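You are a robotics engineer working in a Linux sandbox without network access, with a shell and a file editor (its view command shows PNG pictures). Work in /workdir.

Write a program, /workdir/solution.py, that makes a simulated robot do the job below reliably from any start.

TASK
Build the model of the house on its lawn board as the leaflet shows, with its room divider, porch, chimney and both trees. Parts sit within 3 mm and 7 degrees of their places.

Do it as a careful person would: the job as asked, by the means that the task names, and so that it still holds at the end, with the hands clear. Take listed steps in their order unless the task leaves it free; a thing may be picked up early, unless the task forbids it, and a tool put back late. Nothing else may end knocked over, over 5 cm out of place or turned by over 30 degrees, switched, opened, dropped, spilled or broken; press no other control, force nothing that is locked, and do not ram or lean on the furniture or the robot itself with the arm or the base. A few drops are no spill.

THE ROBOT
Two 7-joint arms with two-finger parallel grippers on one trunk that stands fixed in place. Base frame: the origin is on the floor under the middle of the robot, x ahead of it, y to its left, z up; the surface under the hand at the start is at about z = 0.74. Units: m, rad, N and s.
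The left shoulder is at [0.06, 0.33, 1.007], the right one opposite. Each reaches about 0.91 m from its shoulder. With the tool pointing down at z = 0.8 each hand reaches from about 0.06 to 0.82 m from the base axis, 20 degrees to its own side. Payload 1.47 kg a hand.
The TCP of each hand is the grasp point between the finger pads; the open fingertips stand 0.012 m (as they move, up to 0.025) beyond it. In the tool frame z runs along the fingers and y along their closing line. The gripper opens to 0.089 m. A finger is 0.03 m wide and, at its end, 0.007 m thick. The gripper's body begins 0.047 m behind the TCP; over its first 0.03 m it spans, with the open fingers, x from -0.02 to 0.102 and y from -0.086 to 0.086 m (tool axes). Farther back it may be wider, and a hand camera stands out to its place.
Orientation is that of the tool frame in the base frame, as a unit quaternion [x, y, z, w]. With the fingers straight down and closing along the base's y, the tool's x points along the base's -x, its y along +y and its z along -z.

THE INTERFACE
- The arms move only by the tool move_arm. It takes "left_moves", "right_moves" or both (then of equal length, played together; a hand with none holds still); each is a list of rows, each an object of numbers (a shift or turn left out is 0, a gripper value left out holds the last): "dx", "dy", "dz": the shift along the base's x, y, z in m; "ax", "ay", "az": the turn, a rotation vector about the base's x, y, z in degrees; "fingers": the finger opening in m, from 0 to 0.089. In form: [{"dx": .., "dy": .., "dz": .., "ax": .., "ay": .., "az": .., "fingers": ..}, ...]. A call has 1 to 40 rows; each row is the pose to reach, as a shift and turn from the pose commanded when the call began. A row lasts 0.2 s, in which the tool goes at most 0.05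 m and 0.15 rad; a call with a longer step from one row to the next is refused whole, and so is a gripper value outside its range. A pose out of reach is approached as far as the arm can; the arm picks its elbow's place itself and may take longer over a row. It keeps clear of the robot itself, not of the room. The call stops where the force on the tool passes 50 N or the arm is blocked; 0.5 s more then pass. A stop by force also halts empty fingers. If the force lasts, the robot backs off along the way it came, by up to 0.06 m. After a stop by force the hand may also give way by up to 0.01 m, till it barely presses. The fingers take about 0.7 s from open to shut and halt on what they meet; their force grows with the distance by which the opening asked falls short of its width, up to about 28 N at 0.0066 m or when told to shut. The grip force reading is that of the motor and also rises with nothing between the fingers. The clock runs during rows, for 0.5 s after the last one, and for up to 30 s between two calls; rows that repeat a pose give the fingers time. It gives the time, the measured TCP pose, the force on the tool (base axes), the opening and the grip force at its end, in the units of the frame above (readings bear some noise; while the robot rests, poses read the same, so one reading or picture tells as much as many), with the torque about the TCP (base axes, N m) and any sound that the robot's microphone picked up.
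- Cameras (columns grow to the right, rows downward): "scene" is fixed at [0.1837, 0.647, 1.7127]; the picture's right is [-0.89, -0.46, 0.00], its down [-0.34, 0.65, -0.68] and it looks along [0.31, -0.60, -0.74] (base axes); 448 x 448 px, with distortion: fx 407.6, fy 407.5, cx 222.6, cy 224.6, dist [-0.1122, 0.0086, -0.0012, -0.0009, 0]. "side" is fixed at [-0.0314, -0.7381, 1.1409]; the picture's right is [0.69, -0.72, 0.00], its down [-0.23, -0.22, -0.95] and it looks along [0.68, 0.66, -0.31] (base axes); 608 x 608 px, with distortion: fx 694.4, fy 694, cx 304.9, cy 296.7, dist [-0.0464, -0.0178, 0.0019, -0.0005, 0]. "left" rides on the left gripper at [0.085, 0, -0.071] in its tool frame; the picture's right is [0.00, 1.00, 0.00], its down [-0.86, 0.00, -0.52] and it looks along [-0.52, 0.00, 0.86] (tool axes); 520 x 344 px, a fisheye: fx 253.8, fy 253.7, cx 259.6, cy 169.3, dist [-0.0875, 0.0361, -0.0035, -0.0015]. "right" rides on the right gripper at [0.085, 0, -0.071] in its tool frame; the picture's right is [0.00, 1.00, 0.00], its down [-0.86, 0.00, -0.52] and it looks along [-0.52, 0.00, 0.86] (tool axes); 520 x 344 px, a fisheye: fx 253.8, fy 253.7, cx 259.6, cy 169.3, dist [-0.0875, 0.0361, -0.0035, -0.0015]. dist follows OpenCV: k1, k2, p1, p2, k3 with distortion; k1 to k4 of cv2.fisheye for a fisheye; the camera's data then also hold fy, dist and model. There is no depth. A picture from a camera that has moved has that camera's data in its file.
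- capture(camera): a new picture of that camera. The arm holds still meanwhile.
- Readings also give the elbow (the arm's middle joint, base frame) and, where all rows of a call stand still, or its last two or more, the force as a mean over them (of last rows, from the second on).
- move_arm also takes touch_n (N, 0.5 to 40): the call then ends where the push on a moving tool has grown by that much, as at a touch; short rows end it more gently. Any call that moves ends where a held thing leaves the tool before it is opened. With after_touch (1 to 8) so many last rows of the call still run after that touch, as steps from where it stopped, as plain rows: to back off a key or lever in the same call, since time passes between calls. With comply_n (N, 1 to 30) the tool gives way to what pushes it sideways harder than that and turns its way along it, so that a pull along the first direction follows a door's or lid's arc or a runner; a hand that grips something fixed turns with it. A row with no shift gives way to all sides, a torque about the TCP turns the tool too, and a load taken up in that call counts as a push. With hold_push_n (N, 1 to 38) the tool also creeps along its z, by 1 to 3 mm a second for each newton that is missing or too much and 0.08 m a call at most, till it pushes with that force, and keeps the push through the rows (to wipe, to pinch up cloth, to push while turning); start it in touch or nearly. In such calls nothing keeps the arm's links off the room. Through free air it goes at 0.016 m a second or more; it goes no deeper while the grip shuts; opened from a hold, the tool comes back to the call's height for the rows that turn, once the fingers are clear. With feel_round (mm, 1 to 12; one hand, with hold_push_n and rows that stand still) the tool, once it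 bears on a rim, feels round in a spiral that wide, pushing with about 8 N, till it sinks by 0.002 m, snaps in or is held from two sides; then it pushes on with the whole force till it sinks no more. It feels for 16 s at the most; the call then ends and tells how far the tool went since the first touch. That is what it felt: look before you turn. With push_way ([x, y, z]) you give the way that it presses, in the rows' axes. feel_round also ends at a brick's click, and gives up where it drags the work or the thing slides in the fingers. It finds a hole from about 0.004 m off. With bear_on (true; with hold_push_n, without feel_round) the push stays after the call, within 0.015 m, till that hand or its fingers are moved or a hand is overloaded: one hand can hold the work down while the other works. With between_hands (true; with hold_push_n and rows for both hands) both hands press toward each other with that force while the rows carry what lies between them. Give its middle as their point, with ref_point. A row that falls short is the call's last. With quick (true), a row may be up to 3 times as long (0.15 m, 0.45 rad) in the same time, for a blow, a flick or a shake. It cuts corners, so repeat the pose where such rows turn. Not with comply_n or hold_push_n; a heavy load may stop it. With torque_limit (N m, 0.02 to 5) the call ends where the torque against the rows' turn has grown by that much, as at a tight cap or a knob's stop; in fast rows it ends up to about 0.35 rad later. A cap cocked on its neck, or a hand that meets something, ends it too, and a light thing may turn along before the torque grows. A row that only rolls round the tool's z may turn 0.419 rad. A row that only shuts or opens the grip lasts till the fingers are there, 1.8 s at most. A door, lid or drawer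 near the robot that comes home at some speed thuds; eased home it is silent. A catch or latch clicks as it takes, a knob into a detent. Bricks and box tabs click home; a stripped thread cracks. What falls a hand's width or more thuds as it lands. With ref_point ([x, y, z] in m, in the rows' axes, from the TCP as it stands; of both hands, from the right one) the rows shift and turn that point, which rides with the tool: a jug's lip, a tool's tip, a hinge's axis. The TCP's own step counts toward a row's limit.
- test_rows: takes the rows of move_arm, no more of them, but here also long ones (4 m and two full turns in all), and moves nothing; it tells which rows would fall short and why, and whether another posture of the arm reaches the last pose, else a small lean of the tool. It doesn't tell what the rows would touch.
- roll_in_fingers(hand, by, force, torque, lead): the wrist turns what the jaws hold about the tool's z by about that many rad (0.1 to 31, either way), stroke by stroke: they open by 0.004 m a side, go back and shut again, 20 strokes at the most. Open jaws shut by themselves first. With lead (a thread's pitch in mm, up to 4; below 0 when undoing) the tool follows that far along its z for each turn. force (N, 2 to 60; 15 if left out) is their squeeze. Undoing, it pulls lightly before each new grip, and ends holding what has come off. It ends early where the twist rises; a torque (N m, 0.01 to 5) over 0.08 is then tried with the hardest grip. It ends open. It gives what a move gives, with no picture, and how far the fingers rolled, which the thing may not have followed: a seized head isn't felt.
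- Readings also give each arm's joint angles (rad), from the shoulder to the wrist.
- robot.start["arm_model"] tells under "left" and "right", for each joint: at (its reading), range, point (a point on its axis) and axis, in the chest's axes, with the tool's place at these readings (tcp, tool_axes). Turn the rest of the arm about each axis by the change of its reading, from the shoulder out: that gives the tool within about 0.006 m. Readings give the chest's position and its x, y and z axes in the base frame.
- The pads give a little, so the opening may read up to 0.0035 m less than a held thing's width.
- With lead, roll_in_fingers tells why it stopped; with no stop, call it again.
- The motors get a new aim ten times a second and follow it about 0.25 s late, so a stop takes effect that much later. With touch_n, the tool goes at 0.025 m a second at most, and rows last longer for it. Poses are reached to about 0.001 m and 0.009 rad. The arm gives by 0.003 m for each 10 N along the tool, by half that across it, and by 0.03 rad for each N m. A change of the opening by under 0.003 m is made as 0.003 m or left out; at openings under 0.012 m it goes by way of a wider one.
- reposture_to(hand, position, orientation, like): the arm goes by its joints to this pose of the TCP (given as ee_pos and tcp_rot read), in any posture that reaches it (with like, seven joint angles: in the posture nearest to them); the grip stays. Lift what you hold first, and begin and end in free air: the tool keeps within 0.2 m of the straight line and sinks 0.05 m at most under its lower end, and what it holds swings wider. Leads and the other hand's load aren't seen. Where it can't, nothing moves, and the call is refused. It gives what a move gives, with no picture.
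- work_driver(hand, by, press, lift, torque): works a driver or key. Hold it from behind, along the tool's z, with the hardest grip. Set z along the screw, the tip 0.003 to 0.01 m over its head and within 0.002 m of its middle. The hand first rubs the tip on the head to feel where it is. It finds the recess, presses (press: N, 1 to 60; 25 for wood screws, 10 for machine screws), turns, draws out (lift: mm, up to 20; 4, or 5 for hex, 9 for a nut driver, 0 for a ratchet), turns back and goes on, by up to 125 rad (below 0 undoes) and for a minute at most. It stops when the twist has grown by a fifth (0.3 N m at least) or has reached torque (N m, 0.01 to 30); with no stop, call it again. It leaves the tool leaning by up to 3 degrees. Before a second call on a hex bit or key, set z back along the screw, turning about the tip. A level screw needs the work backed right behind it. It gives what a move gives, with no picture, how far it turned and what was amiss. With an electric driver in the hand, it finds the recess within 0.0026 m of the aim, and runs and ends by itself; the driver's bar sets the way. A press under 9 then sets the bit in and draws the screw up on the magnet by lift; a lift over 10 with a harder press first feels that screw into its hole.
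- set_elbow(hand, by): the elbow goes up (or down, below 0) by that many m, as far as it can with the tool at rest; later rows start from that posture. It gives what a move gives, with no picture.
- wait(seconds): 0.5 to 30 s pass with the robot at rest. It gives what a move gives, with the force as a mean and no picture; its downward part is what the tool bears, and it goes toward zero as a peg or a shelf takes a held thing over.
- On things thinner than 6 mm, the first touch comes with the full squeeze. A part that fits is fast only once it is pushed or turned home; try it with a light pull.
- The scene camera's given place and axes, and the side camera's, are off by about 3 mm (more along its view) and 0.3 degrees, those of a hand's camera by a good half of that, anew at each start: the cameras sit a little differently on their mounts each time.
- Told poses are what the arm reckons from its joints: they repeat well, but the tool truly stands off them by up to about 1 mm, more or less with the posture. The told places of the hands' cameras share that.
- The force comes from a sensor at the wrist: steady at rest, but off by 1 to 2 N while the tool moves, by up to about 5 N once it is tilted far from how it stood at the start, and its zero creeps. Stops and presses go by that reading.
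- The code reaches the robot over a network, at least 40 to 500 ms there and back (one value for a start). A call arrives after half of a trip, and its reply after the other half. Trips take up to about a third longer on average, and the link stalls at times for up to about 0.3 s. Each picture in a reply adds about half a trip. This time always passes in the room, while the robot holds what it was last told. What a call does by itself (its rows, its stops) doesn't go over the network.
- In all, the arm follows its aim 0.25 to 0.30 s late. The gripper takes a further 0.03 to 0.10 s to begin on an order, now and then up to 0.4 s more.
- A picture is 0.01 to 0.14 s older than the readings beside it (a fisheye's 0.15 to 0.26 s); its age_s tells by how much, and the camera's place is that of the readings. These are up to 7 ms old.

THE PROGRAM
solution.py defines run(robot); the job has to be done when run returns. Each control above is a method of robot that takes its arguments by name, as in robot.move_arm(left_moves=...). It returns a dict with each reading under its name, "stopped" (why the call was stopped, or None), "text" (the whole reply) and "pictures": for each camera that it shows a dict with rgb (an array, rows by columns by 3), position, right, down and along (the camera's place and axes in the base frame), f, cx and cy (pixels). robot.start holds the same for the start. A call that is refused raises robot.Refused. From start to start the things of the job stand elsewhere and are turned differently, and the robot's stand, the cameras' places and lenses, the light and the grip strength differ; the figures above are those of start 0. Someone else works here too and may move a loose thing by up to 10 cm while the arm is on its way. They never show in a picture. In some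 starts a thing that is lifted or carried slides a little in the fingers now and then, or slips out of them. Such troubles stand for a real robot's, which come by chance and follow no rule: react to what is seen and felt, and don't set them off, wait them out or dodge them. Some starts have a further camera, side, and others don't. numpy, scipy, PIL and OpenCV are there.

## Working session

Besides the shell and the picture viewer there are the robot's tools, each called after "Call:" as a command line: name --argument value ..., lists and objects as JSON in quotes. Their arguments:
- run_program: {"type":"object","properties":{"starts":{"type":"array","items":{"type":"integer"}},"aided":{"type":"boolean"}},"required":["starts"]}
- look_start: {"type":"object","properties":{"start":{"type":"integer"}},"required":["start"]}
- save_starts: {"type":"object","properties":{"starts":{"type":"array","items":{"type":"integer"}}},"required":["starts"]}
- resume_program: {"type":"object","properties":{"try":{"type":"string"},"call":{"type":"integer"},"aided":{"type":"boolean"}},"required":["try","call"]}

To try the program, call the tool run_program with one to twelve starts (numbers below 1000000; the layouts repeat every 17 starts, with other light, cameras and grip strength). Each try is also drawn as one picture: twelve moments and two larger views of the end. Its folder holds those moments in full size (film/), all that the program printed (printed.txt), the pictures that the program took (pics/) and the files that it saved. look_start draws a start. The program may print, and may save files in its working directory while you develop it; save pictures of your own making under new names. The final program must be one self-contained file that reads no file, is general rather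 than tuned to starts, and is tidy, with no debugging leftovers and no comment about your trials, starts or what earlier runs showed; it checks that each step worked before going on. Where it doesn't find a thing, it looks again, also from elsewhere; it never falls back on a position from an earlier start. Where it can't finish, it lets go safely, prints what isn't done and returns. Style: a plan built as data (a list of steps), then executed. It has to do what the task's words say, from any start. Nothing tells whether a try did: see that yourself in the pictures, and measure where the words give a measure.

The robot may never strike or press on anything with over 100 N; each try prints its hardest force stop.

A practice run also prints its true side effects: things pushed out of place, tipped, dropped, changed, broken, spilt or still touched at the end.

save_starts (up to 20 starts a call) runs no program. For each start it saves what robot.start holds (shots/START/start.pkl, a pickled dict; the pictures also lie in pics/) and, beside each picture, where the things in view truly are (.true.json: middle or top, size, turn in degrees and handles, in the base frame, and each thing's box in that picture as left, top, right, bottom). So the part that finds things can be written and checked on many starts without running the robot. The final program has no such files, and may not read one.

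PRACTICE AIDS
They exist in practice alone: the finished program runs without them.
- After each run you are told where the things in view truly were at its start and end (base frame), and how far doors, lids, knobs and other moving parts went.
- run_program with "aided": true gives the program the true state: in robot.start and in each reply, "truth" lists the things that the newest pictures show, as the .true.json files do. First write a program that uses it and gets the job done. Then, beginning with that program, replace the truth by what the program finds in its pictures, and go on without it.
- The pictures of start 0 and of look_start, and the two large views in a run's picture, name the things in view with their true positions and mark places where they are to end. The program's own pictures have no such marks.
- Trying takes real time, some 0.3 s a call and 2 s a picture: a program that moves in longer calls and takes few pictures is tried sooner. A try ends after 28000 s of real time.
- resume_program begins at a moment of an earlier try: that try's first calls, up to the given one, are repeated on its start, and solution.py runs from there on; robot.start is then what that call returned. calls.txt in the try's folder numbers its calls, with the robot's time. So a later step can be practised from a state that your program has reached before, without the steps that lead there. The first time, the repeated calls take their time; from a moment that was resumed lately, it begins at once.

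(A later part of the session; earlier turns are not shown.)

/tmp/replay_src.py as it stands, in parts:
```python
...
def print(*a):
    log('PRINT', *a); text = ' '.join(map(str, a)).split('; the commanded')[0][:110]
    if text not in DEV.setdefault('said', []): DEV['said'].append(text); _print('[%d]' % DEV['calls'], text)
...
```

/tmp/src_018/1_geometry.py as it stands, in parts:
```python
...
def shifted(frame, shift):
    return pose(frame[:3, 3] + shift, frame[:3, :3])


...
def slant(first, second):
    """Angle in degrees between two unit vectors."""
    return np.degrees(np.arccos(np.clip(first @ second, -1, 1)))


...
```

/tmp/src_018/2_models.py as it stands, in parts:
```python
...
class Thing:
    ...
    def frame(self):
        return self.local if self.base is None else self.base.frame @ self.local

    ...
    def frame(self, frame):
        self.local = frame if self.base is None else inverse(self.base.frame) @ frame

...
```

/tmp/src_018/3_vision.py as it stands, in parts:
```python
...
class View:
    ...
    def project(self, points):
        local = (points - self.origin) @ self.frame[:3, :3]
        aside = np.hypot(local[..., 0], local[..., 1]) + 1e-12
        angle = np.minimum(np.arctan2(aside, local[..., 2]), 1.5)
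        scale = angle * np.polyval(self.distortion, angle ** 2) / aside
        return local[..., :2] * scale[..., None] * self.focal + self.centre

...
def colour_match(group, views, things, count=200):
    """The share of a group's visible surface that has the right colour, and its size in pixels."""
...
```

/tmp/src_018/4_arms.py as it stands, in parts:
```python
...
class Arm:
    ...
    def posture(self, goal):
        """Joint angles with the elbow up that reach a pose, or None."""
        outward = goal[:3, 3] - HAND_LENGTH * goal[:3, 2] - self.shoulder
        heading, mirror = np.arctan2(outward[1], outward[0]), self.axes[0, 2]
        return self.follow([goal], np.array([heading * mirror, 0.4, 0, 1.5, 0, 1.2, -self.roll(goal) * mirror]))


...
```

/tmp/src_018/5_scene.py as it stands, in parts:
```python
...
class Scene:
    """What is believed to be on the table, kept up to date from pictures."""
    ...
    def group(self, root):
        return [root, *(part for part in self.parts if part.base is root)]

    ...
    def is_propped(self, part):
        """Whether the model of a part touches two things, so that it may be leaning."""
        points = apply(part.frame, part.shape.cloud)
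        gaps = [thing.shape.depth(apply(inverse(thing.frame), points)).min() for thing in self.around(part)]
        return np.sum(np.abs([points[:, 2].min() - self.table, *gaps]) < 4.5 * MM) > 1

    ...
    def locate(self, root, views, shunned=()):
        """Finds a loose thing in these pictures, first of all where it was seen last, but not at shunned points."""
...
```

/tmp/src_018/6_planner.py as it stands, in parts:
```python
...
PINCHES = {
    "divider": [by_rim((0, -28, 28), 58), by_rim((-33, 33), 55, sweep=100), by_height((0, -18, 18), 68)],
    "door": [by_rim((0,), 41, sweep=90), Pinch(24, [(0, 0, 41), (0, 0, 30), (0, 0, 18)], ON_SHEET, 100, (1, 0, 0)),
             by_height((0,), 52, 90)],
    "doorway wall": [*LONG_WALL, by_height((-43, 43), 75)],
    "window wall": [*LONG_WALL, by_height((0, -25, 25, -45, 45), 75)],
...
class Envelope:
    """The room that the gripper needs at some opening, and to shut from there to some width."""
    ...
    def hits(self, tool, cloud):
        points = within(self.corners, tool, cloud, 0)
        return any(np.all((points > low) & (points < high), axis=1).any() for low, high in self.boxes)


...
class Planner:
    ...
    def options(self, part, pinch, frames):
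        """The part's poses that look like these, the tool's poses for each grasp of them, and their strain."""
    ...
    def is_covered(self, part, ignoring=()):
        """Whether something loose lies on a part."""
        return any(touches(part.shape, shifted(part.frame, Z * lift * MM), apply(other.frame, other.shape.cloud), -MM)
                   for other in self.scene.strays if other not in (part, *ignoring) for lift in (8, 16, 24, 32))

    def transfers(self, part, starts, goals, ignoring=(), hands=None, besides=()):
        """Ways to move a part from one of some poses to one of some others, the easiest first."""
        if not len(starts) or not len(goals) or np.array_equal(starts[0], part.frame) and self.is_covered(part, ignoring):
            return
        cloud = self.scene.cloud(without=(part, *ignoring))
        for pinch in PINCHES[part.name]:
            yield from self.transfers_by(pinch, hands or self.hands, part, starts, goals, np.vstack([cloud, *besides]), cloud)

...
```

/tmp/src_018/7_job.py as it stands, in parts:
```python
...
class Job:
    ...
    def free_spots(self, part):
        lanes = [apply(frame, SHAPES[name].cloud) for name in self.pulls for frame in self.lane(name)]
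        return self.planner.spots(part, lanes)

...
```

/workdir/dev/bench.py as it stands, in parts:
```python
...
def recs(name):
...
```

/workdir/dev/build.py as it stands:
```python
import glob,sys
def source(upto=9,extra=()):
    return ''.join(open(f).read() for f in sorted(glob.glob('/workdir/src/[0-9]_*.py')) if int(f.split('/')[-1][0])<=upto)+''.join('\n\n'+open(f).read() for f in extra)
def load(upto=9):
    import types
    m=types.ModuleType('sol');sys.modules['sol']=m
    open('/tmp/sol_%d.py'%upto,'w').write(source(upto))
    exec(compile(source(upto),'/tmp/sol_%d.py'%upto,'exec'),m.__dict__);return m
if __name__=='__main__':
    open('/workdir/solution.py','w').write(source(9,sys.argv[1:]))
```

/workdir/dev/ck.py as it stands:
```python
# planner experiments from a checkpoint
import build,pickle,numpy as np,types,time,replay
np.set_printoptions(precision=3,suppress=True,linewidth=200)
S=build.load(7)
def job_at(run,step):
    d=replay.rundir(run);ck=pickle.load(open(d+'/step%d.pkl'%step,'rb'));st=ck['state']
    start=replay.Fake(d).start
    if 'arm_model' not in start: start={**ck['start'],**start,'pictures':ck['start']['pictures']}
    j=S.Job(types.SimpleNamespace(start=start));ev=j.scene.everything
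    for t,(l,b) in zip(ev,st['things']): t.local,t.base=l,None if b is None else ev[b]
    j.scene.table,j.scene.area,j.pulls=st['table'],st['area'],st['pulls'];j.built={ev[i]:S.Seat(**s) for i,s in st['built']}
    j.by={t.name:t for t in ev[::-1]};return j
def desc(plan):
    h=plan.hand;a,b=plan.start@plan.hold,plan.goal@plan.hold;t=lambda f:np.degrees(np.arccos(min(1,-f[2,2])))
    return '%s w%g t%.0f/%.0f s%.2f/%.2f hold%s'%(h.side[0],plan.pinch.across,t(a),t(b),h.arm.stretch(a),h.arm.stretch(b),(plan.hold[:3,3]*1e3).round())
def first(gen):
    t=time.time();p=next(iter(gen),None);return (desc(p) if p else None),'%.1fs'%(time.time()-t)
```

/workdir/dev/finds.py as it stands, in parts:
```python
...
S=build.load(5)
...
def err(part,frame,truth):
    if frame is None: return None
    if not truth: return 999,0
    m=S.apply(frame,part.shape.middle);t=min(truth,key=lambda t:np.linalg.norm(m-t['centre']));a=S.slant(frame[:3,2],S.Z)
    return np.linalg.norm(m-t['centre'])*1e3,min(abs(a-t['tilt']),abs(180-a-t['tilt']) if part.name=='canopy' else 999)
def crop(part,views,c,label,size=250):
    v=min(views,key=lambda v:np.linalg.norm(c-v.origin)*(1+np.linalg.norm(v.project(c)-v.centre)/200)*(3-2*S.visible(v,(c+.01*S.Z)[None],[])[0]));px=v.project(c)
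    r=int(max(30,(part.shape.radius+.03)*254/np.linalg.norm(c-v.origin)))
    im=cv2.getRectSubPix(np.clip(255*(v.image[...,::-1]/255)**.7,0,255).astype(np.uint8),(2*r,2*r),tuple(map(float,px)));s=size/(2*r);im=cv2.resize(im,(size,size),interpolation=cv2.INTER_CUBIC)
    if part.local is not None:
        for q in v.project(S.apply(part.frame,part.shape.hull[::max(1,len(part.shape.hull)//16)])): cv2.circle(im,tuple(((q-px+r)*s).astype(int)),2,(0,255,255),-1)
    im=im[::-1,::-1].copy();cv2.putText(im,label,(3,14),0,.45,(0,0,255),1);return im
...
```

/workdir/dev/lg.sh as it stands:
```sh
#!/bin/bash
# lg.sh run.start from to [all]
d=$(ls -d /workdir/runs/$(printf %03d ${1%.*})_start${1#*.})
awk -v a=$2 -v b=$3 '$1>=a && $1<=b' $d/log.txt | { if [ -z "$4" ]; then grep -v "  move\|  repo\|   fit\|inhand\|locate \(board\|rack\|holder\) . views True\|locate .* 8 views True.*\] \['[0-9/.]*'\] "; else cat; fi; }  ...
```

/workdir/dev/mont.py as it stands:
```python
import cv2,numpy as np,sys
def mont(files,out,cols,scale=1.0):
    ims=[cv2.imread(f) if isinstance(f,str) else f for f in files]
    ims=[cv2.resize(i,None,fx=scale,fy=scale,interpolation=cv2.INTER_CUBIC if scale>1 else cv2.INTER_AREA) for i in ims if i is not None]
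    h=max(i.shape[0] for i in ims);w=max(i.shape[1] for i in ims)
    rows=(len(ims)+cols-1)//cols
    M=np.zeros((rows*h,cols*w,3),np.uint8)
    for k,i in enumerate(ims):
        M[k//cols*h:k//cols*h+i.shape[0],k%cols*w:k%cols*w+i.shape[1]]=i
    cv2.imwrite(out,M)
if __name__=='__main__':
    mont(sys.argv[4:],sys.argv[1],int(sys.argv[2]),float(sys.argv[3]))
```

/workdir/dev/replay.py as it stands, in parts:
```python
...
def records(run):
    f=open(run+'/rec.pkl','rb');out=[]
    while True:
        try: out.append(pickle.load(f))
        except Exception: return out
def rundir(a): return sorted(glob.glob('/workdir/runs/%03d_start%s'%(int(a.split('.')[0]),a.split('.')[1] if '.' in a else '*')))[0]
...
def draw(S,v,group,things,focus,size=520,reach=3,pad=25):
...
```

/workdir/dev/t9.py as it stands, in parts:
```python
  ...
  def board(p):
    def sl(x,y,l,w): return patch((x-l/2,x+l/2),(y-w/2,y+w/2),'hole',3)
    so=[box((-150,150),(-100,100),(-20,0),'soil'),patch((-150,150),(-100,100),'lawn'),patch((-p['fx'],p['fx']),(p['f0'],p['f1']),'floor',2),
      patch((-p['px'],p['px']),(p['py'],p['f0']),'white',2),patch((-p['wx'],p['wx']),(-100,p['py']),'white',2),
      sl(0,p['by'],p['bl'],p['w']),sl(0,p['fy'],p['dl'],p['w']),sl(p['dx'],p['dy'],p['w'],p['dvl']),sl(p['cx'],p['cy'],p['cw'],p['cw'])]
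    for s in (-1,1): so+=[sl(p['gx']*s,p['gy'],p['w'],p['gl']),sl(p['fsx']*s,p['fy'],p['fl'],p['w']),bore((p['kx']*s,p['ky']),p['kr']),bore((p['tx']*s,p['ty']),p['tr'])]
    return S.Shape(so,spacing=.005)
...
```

```bash
cd /workdir/dev; export OMP_NUM_THREADS=1 OPENBLAS_NUM_THREADS=1; cat finds.py | head -50; cat show.py; ls ../runs | tr '\n' ' '
```

```text
# finds.py [pattern]: the current locate on saved cases
import build,pickle,glob,sys,time,numpy as np,os,cv2
from mont import mont
np.set_printoptions(precision=0,suppress=True,linewidth=200)
S=build.load(5)
TRUE={'divider':'room divider','gable':'gable wall','door':'model door','column':'porch column','fir':'model fir','maple':'model maple','chimney':'model chimney','canopy':'porch canopy','roof':'model roof'}
def load(f):
    r=pickle.load(open(f,'rb'));sc=S.Scene();ev=sc.everything;sc.table=r['table']
    for t,(l,b) in zip(ev,r['things']): t.local,t.base=l,None if b is None else ev[b]
    if 'bounds' in r: sc.bounds=r['bounds']
    else:
        st=pickle.load(open('/workdir/runs/014_start%s/step1.pkl'%os.path.basename(f).split('_')[0].split('.')[1],'rb'))['state'];sc.bounds=st['area']+[(0,-.11),(0,.11)];sc.bounds[0,0]=st['things'][0][0][0,3]-.214;sc.bounds[1,0]=max(st['area'][1,0],st['things'][0][0][0,3]+.18)
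    views=[]
    for d in r['views']:
        v=S.View.__new__(S.View);v.__dict__.update(d);v.image=d['image'].astype(np.float32);v._maps=None;v.table=sc.table
        v.grippers=[t for f,w in d['hands'] for t in (S.Thing('fingers',S.finger_shape(round(w,3)),f),S.Thing('body',S.gripper_shade(round(w,3)),f))];views.append(v)
    part=ev[r['part']]
    truth=[t for v in views for t in v.truth if t['name']==TRUE.get(part.name,part.name)]
    truth=[t for t in truth if all(np.linalg.norm(o.middle-t['centre'])>.008 for o in sc.known if o is not part and o.name==part.name)]
    return r,sc,part,views,truth
def err(part,frame,truth):
    if frame is None: return None
    if not truth: return 999,0
    m=S.apply(frame,part.shape.middle);t=min(truth,key=lambda t:np.linalg.norm(m-t['centre']));a=S.slant(frame[:3,2],S.Z)
    return np.linalg.norm(m-t['centre'])*1e3,min(abs(a-t['tilt']),abs(180-a-t['tilt']) if part.name=='canopy' else 999)
def crop(part,views,c,label,size=250):
    v=min(views,key=lambda v:np.linalg.norm(c-v.origin)*(1+np.linalg.norm(v.project(c)-v.centre)/200)*(3-2*S.visible(v,(c+.01*S.Z)[None],[])[0]));px=v.project(c)
    r=int(max(30,(part.shape.radius+.03)*254/np.linalg.norm(c-v.origin)))
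    im=cv2.getRectSubPix(np.clip(255*(v.image[...,::-1]/255)**.7,0,255).astype(np.uint8),(2*r,2*r),tuple(map(float,px)));s=size/(2*r);im=cv2.resize(im,(size,size),interpolation=cv2.INTER_CUBIC)
    if part.local is not None:
        for q in v.project(S.apply(part.frame,part.shape.hull[::max(1,len(part.shape.hull)//16)])): cv2.circle(im,tuple(((q-px+r)*s).astype(int)),2,(0,255,255),-1)
    im=im[::-1,::-1].copy();cv2.putText(im,label,(3,14),0,.45,(0,0,255),1);return im
if __name__=='__main__':
    fs=sorted(f for p in sys.argv[2:] for f in glob.glob('/workdir/data/finds/'+p));k,n=map(int,sys.argv[1].split('/'));E=[];T=[]
    for f in fs[k::n]:
        r,sc,part,views,truth=load(f);t=time.time();ok=sc.locate(part,views);T.append(time.time()-t);name=os.path.basename(f)[:-4]
        new,old=err(part,part.local if ok else None,truth),err(part,r['old'],truth);E.append([*(old or (np.nan,)*2),*(new or (np.nan,)*2)])
        bad=lambda e:(e is None and bool(truth)) or (e is not None and (e[0]>5 or e[1]>5))
        if bad(new) or bad(old): print('BAD ' if bad(new) else 'ok  ',name,len(views),'old',old and np.array(old),'new',new and np.array(new),'tilt',truth and truth[0]['tilt'],flush=True)
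        if bad(new): cv2.imwrite('/tmp/bad_%s.png'%name,crop(part,views,np.array(truth[0]['centre']) if truth else part.middle,name))
    print(len(E),'median',np.nanmedian(E,axis=0).round(1).tolist(),'time %.1f max %.1f'%(np.mean(T),max(T)))
from finds import *
import replay
ims=[]
for n in sys.argv[1:]:
    r,sc,part,views,truth=load(glob.glob('/workdir/data/finds/%s*.pkl'%n)[0]);w=sc.weigh;W=[]
    def weigh(root,views):
        x=w(root,views);e=err(root,root.frame,truth);W.append('%d/%.2f%s(%.0f,%.0f)'%(*x,'p' if sc.is_propped(root) else '',*e));return x
    sc.weigh=weigh;sc.locate(part,views);print(n,' '.join(W),part.local is not None and part.middle*1e3,{(tuple(np.round(t['centre'],3).tolist()),t['tilt']) for t in truth})
    if part.local is None: ims.append(crop(part,views,np.array(truth[0]['centre']),n,300));continue
    c=part.middle;v=min(views,key=lambda v:np.linalg.norm(c-v.origin)*(1+np.linalg.norm(v.project(c)-v.centre)/200))
    ims.append(replay.draw(S,v,[part],sc.known,part,300,pad=20))
mont(ims,'/workdir/view/a.png',5)
002_start0 003_start0 004_start0 005_start0 006_start0 006_start1 006_start2 006_start3 006_start4 006_start5 007_start0 008_start8 009_start8 010_start2 010_start8 011_start0 011_start10 011_start11 011_start2 011_start6 011_start8 012_start1 012_start10 012_start11 012_start12 012_start14 012_start2 012_start3 012_start4 012_start5 012_start6 012_start7 012_start9 013_start1 013_start11 013_start13 013_start14 013_start15 013_start16 013_start2 013_start26 013_start4 013_start5 013_start6 013_start7 014_start0 014_start10 014_start12 014_start13 014_start14 014_start16 014_start2 014_start3 014_start5 014_start7 014_start8 014_start9 015_start0 016_start0 017_start0 018_start0 018_start12 018_start2 018_start3 018_start5 018_start7 018_start8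 018_start9 
```

```bash
cd /workdir/dev; export OMP_NUM_THREADS=1 OPENBLAS_NUM_THREADS=1; cat > fx.py <<'EOF'
# fx.py run.start:call:name ... : re-runs recorded locates; picture in view/a.png
import pickle,glob,os,sys,cv2,numpy as np,replay,functools,time
import finds
from finds import S,err,crop,mont
@functools.lru_cache(4)
def index(run):
    d=replay.rundir(run);R=replay.records(d);caps=[k for k,r in enumerate(R) if r[0]=='capture']
    pics=sorted((p for p in glob.glob(d+'/pics/*.png') if not os.path.basename(p).startswith('000_')),key=lambda p:int(os.path.basename(p).split('_')[0]))[-len(caps):]
    f=open(d+'/finds.pkl','rb');recs=[]
    while True:
        try: recs.append(pickle.load(f))
        except Exception: break
    return dict(zip(caps,pics)),recs
NAMES=[t.name for t in S.Scene().everything]
def get(run,r):
    pics=index(run)[0];r=dict(r,views=[dict(v,image=cv2.imread(pics[v['call']])[...,::-1]) for v in r['views']])
    f='/tmp/fx_%d.pkl'%os.getpid();pickle.dump(r,open(f,'wb'));return finds.load(f)
def load(a,k=0):
    run,call,name=a.split(':')[:3];k=int((a.split(':')+[0])[3])
    return get(run,[r for r in index(run)[1] if r['views'][-1]['call']==int(call) and NAMES[r['part']].startswith(name)][k])
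if __name__=='__main__':
    ims=[]
    for n in sys.argv[1:]:
        r,sc,part,views,truth=load(n);W=[];m=sc.measure
        def measure(root,views):
            x=m(root,views);e=err(root,root.frame,truth);W.append('%d/%d c%.2f%s(%.0f,%.0f)'%(*x,S.colour_match(sc.group(root),views,sc.known)[0],'p' if root.name not in sc.stands and sc.is_propped(root) else '',*e));return x
        sc.measure=measure;ok=sc.locate(part,views);print(n,' '.join(W),'=>',ok and np.round(err(part,part.local,truth)),{(tuple(np.round(t['centre'],3).tolist()),t['tilt']) for t in truth})
        if not ok: part.local=None;ims.append(crop(part,views,np.array(truth[0]['centre']),n,300));continue
        c=part.middle;v=min(views,key=lambda v:np.linalg.norm(c-v.origin)*(1+np.linalg.norm(v.project(c)-v.centre)/200))
        ims.append(replay.draw(S,v,[part],sc.known,part,300,pad=20))
    mont(ims,'/workdir/view/a.png',5)
EOF
python3 fx.py 18.9:20:canopy 18.9:20:fir 18.9:20:canopy:1 18.9:20:fir:1 18.12:419:canopy 18.8:297:gable 18.2:956:column 18.3:326:column 2>&1 | tail -12; grep -n "locate column" ../runs/018_start3/log.txt | head -3 | cut -c1-250
```

```text
18.9:20:fir:1 143/358 c0.73(9,0) 84/311 c0.69(6,15) 133/314 c0.74(7,11) 97/366 c0.59(9,0) 47/348 c0.57(12,0) 86/309 c0.57(12,18) 140/358 c0.73(9,0) 133/324 c0.81(7,8) 141/346 c0.75(9,0) 87/328 c0.71(10,29) 160/348 c0.78(7,12) => False {((0.505, -0.153, 0.765), 101)}
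18.12:419:canopy 102/133 c0.97(1,0) 96/129 c0.98(2,0) 103/133 c0.97(1,0) 43/90 c0.85(39,69) 104/105 c0.97(3,10) 96/129 c0.98(2,0) 50/110 c0.87(16,42) 103/105 c0.97(1,3) 96/112 c0.94(11,32) => [ 3. 10.] {((0.479, -0.15, 0.745), 0)}
18.8:297:gable 2/376 c0.08p(134,1) 6/183 c0.61(68,3) 15/158 c0.75(65,8) 8/182 c0.51(62,5) 4/74 c0.76p(60,14) 38/72 c0.82p(22,14) 12/163 c0.66(57,0) 9/180 c0.52(60,5) 31/141 c0.54(58,0) 20/201 c0.30(79,48) 11/137 c0.76(67,28) 28/163 c0.36(74,14) 14/207 c0.58(21,14) 10/216 c0.45(27,14) => [22. 14.] {((0.583, 0.264, 0.758), 76)}
18.2:956:column 36/84 c0.53p(10,35) 11/42 c0.42p(27,39) 26/30 c0.82(18,39) 39/90 c0.50p(11,39) 7/34 c0.52(11,51) 14/57 c0.51(31,38) 28/95 c0.48(53,39) 54/95 c0.69(8,39) 56/95 c0.69(7,41) 0/70 c0.11(30,2) 22/81 c0.49(5,27) 55/84 c0.68(12,45) 11/42 c0.42p(27,39) 13/29 c0.52(30,39) => [18. 39.] {((0.582, -0.094, 0.77), 51)}
Traceback (most recent call last):
  File "/workdir/dev/fx.py", line 24, in <module>
    r,sc,part,views,truth=load(n);W=[];m=sc.measure
                          ~~~~^^^
  File "/workdir/dev/fx.py", line 20, in load
    return get(run,[r for r in index(run)[1] if r['views'][-1]['call']==int(call) and NAMES[r['part']].startswith(name)][k])
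                   ~~~~~~~~~~~~~~~~~~~~~~~~~~~~~~~~~~~~~~~~~~~~~~~~~~~~~~~~~~~~~~~~~~~~~~~~~~~~~~~~~~~~~~~~~~~~~~~~~~~~~^^^
IndexError: list index out of range
419: 328   527  locate column 8 views True [835.5 -64.5 745.4] tilt 90 true[279.5   6.5 -20.6] t90 NEW ['81/0.76', '39/0.65', '100/0.77', '92/0.79', '81/0.76', '27/0.59', '63/0.72', '38/0.65', '16/0.56', '124/0.84', '125/0.85'] 11.6s
586: 455   740  locate column 8 views True [837.9 -45.9 745.5] tilt 90 true[262.9  21.1 -39.5] t23 [ 10.1  82.1   0.1  27.4  -3.3 174.3] ['141/0.87', '111/0.80', '168/0.88'] 1.9s
684: 542   907  locate column 8 views True [837.3 -46.1 745.6] tilt 90 true[251.3   6.9 -19.4] t90 [-0.4 -0.2  0.1  0.  -0.  -0.4] ['155/0.86', '114/0.83', '106/0.81'] 1.2s
```

```bash
cd /workdir/dev; export OMP_NUM_THREADS=1 OPENBLAS_NUM_THREADS=1; cat > x.py <<'EOF'
from fx import *
for n in sys.argv[1:]:
    r,sc,part,views,truth=load(n);f=S.fit;W=[]
    def fit(fr,views,things,**k):
        c=f(fr,views,things,**k);W.append('%s%d/%d c%.2f(%.0f,%.0f)'%('R' if k else '\nF',*c[part],S.colour_match([part],views,sc.known)[0],*err(part,part.frame,truth)));return c
    S.fit=fit;ok=sc.locate(part,views);S.fit=f;print(n,' '.join(W),ok)
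EOF
python3 x.py 18.9:20:canopy 18.9:20:fir 18.8:297:gable 18.2:956:column; python3 fx.py 18.9:20:canopy 18.8:297:gable 18.2:956:column 18.3:328:column 18.12:419:canopy >/dev/null
```

```text
18.9:20:canopy 
F74/153 c0.54(445,88) R54/157 c0.55(451,90) 
F51/157 c0.54(445,89) R63/190 c0.39(448,90) 
F30/136 c0.58(489,1) R35/125 c0.42(489,0) 
F40/139 c0.51(493,1) R36/142 c0.39(493,0) 
F35/132 c0.57(490,1) R38/132 c0.44(491,0) 
F36/100 c0.56(457,89) R47/126 c0.55(455,90) 
F45/145 c0.72(458,71) R33/124 c0.69(457,56) 
F30/111 c0.68(462,79) R31/124 c0.63(462,61) 
F69/159 c0.65(424,14) R76/206 c0.07(424,0) 
F89/160 c0.67(433,15) R68/199 c0.10(430,2) 
F37/141 c0.69(454,72) R39/126 c0.64(453,59) False
18.9:20:fir 
F269/343 c0.84(1,1) R142/358 c0.73(9,0) 
F98/276 c0.76(3,34) R77/310 c0.68(7,15) 
F140/308 c0.76(5,30) R133/314 c0.74(7,12) 
F81/372 c0.61(5,1) R101/367 c0.58(9,0) 
F98/369 c0.60(9,1) R45/351 c0.57(12,0) 
F61/336 c0.62(2,37) R57/337 c0.56(4,21) 
F261/338 c0.84(2,0) R143/358 c0.73(9,0) 
F150/296 c0.73(9,27) R78/324 c0.71(7,9) 
F268/347 c0.84(1,2) R142/365 c0.76(9,0) 
F278/366 c0.85(2,1) R143/363 c0.76(9,0) 
F63/271 c0.78(10,46) R52/323 c0.68(4,29) False
18.8:297:gable 
F2/376 c0.08(134,1) R2/376 c0.08(134,1) 
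F10/126 c0.96(68,15) R6/183 c0.61(68,3) 
F3/52 c0.96(67,15) R15/158 c0.75(65,8) 
F2/51 c0.97(63,14) R8/182 c0.51(62,5) 
F2/64 c0.96(74,14) R4/74 c0.76(60,14) 
F59/109 c0.77(18,14) R38/72 c0.82(22,14) 
F3/117 c0.93(49,15) R12/163 c0.66(57,0) 
F2/43 c0.74(78,14) R9/180 c0.52(60,5) 
F6/70 c0.81(78,18) R31/141 c0.54(58,0) 
F0/2 c0.00(142,30) R20/201 c0.30(79,48) 
F1/5 c0.97(125,16) R11/137 c0.76(67,28) 
F3/8 c0.94(131,22) R28/163 c0.36(74,14) 
F13/206 c0.57(21,14) R14/207 c0.58(21,14) 
F11/215 c0.45(27,14) R10/216 c0.45(27,14) True
18.2:956:column 
F28/83 c0.52(10,33) R36/84 c0.53(10,35) 
F24/40 c0.79(18,39) R11/42 c0.42(27,39) 
F26/30 c0.82(18,39) R12/32 c0.57(27,39) 
F36/86 c0.49(12,41) R39/90 c0.50(11,39) 
F8/37 c0.53(11,50) R7/34 c0.52(11,51) 
F16/60 c0.51(30,50) R14/57 c0.51(31,38) 
F25/89 c0.48(53,39) R28/95 c0.48(53,39) 
F38/54 c0.75(11,30) R54/95 c0.69(8,39) 
F23/36 c0.71(18,41) R56/95 c0.69(7,41) 
F36/78 c0.59(73,21) R0/70 c0.11(30,2) 
F54/70 c0.82(6,9) R22/81 c0.49(5,27) 
F16/20 c0.94(20,51) R55/84 c0.68(12,45) 
F31/42 c0.72(18,39) R11/42 c0.42(27,39) 
F21/31 c0.71(21,39) R13/29 c0.52(30,39) True
```

View /workdir/view/a.png

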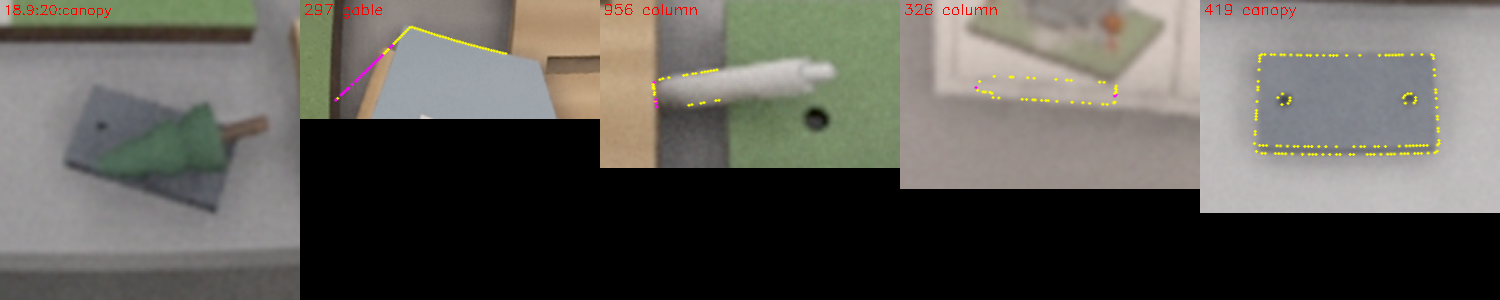

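```bash
cd /workdir/dev; export OMP_NUM_THREADS=1 OPENBLAS_NUM_THREADS=1; W=170 ./lg.sh 18.8 340 480 | grep -v "  *text move_arm stopped" | head -30; cat > x.py <<'EOF'
from pl import *
from ck import first
for a in ('18.2:896','18.7:584','18.8:340'):
    job,part,goal,c=load(a);P=job.planner;sc=job.scene
    print(a,P.is_covered(part),[int(np.isfinite(P.options(part,p,[part.frame])[2]).sum()) for p in S.PINCHES[part.name]],'lift',first(P.transfers(part,[part.frame],[S.shifted(part.frame,.2*S.Z-.1*S.X)])),sc.area.ravel())
    spots=job.free_spots(part);print(len(spots),'onward',[first(P.transfers(part,spots[k:k+12],[goal])) for k in (0,12,24)])
    print('direct',first(P.transfers(part,[part.frame],[goal])),'to spots',[first(P.transfers(part,[part.frame],spots[k:k+12])) for k in (0,12,24)],flush=True)
EOF
timeout 500 python3 x.py
```

```text
 340 612 PRINT The gable has left its place.
 340 612 SLIDE gable
 345 630 locate gable 1 views True [581.3 264.9 758.7] tilt 77 true[-1.7 0.9 0.7] t76 [-1.3 1. 0.3 0.2 0.1 0.5] [198/0.86, ] 0.6s
 349 644 rub [-160. 0.5 0.7] [-156.5 0.1 -5.7]
 352 647 locate gable 1 views False [] 1.6s
 352 647 PRINT gable: there was no way to take it from where it lay
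 372 678 locate gable 8 views True [706.2 299.8 758.6] tilt 100 true[1.2 -0.2 -0.4] t101 [0.6 0. -1.9 0.3 -1.1 -0.5] [300/0.84, ] 1.0s
 372 678 locate gable 8 views True [583. 263.2 757.3] tilt 78 true[1. 0.2 -0.7] t76 NEW [579/0.91, 51/0.53, 581/0.91, 589/0.91, ] 8.0s
 372 678 SLIDE gable
 376 704 locate gable 1 views True [580.5 264.9 758. ] tilt 78 true[-1.5 1.9 0. ] t76 [-1.7 1.5 0.6 0.1 0. 0.9] [195/0.86, ] 0.8s
 380 718 rub [-160. 0.3 0.3] [-157.1 -0.4 -5.5]
 383 721 locate gable 1 views False [] 2.3s
 383 721 PRINT gable: there was no way to take it from where it lay
 403 752 locate gable 8 views True [704.9 300.1 759.4] tilt 101 true[-0.1 0.1 0.4] t101 [-0.8 -0. 1.6 -0.2 0.9 0.6] [350/0.87, ] 1.8s
 403 752 locate gable 8 views True [582.7 263.6 758.2] tilt 77 true[0.7 0.6 0.2] t76 NEW [54/0.53, 49/0.51, 49/0.52, 53/0.52, 627/0.93, ] 21.0s
 403 752 SLIDE gable
 407 784 locate gable 1 views True [580.6 264.6 758.4] tilt 77 true[-1.4 1.6 0.4] t76 [-1.6 0.8 0.2 0. 0.1 0.7] [212/0.88, ] 0.9s
 411 798 rub [-160. 0.1 0.4] [-157.4 0.2 -6.9]
 414 800 locate gable 1 views False [] 2.6s
 414 800 PRINT gable: there was no way to take it from where it lay
 434 831 locate gable 8 views True [704.7 299.7 759.4] tilt 100 true[-0.3 -0.3 0.4] t101 [-0.4 -0.4 -0.2 0.3 -0.1 -0.2] [398/0.90, ] 1.3s
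 434 831 locate gable 8 views True [582.5 263.8 758.1] tilt 77 true[0.5 0.8 0.1] t76 NEW [612/0.92, 60/0.54, 63/0.55, 612/0.92, 612/0.92, 610/0.92, ] 15.2s
 434 831 SLIDE gable
 438 860 locate gable 1 views True [580.8 264.8 758.5] tilt 77 true[-1.2 1.8 0.5] t76 [-1. 0.8 0.3 0.1 -0.1 0.7] [184/0.85, ] 1.1s
 442 874 rub [-160. 0.1 0.5] [-156.9 0.2 -7.1]
 445 877 locate gable 1 views True [532.8 293.4 816.2] tilt 4 true[-49.2 30.4 58.2] t76 [131.7 80. 16. 82.6 43.2 69.8] [78/0.92, ] 3.4s
 445 877 PRINT gable: there was no way to take it from where it lay
 445 877 TAKE gable left tilt 4/0 stretch 0.60/0.90 hold [-0. 0. 108.6] to [604.8 -31.1 752.2]
 448 882 locate gable 1 views True [578.7 262.2 757.6] tilt 77 true[-3.3 -0.8 -0.4] t76 [26. -81.4 -15.6 -71.4 -35. -73.8] [8/0.52, 193/0.97, 190/0.97, 176/0.94, 163/0.92
 448 882 locate gable 1 views True [578.8 262.1 757.4] tilt 78 true[-3.2 -0.9 -0.6] t76 [-0.1 -0.1 0.1 -0.3 0.3 -0.1] [190/0.97, ] 0.7s
18.2:896 False [1938, 5798, 108] lift ('l w64 t21/6 s0.72/0.76 hold[-21.  -2.  32.]', '9.9s') [ 0.483 -0.581  0.844  0.615]
192 onward [(None, '0.4s'), (None, '0.2s'), (None, '0.2s')]
direct (None, '2.8s') to spots [('r w64 t21/0 s0.75/0.91 hold[-21.  -2.  32.]', '1.0s'), ('l w64 t21/0 s0.72/0.68 hold[-21.  -2.  32.]', '0.9s'), ('l w64 t21/0 s0.72/0.63 hold[-21.  -2.  32.]', '1.0s')]
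18.7:584 False [0, 0, 1] lift (None, '0.0s') [ 0.442 -0.56   0.801  0.587]
330 onward [('l w8 t10/10 s0.57/0.91 hold[ -2.   0. 108.]', '0.1s'), ('l w8 t10/10 s0.86/0.91 hold[  2.  -0. 108.]', '0.1s'), ('l w8 t10/10 s0.84/0.91 hold[ -2.   0. 108.]', '0.1s')]
direct (None, '0.0s') to spots [(None, '0.0s'), (None, '0.0s'), (None, '0.0s')]
18.8:340 False [0, 0, 0] lift (None, '0.0s') [ 0.364 -0.471  0.709  0.597]
326 onward [(None, '0.0s'), (None, '0.0s'), (None, '0.0s')]
direct (None, '0.0s') to spots [(None, '0.0s'), (None, '0.0s'), (None, '0.0s')]
```

```bash
cd /workdir/dev; export OMP_NUM_THREADS=1 OPENBLAS_NUM_THREADS=1; cat > x.py <<'EOF'
from pl import *
from ck import first
job,part,goal,c=load('18.2:896');P=job.planner;sc=job.scene
spots=job.free_spots(part);print(goal[:3,3],job.board.frame[:3,3],[(t.name,t.middle) for t in sc.loose if t.local is not None])
print([(s[:3,3].round(2).tolist(),round(np.degrees(np.arctan2(s[1,2],s[0,2])))) for s in spots[:12]])
cloud=sc.cloud(without=[part])
for p in S.PINCHES['column']:
    a=P.options(part,p,spots[:12])[2].min(axis=2);al,tools,b=P.options(part,p,[goal]);ok=np.isfinite(a+b.min(axis=2))
    sp=S.Envelope(p.opening,width=p.width);print(p.across,ok.sum(axis=1))
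    for side,g in np.argwhere(ok)[::max(1,ok.sum()//6)]:
        js=np.flatnonzero(np.isfinite(b[side,g]));print('  ',side,'tilt %.0f'%S.slant(tools[g,0][:3,2],-S.Z),len(js),sum(not sp.hits(tools[g,j],cloud) for j in js),sum(not sp.hits(tools[g,j],cloud) and job.hands[side].arm.posture(tools[g,j]) is not None for j in js))
r=P.route
def route(*a):
    x=r(*a);print('route',a[0].side,a[3][:3,3],a[4][:3,3],bool(x));return x
P.route=route
print(first(P.transfers(part,spots[:12],[goal])))
EOF
timeout 500 python3 x.py
```

```text
[0.593 0.079 0.753] [0.647 0.051 0.761] [('board', array([0.647, 0.051, 0.751])), ('rack', array([0.708, 0.349, 0.75 ])), ('holder', array([ 0.573, -0.203,  0.749])), ('column', array([ 0.581, -0.001,  0.766])), ('roof', array([ 0.739, -0.334,  0.772])), ('canopy', array([ 0.543, -0.319,  0.755])), ('maple', array([ 0.515, -0.392,  0.772])), ('fir', array([0.523, 0.261, 0.755]))]
[([0.68, -0.16, 0.74], 0), ([0.74, -0.16, 0.74], 180), ([0.76, -0.16, 0.74], -30), ([0.76, -0.18, 0.74], 0), ([0.76, -0.18, 0.74], 30), ([0.8, -0.18, 0.74], 60), ([0.82, -0.18, 0.74], 180), ([0.82, -0.2, 0.74], 90), ([0.82, -0.14, 0.74], -150), ([0.72, -0.18, 0.74], 30), ([0.72, -0.18, 0.74], 150), ([0.82, -0.14, 0.74], -120)]
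10 [0 0]
10 [0 0]
64 [0 0]
(None, '0.2s')
```

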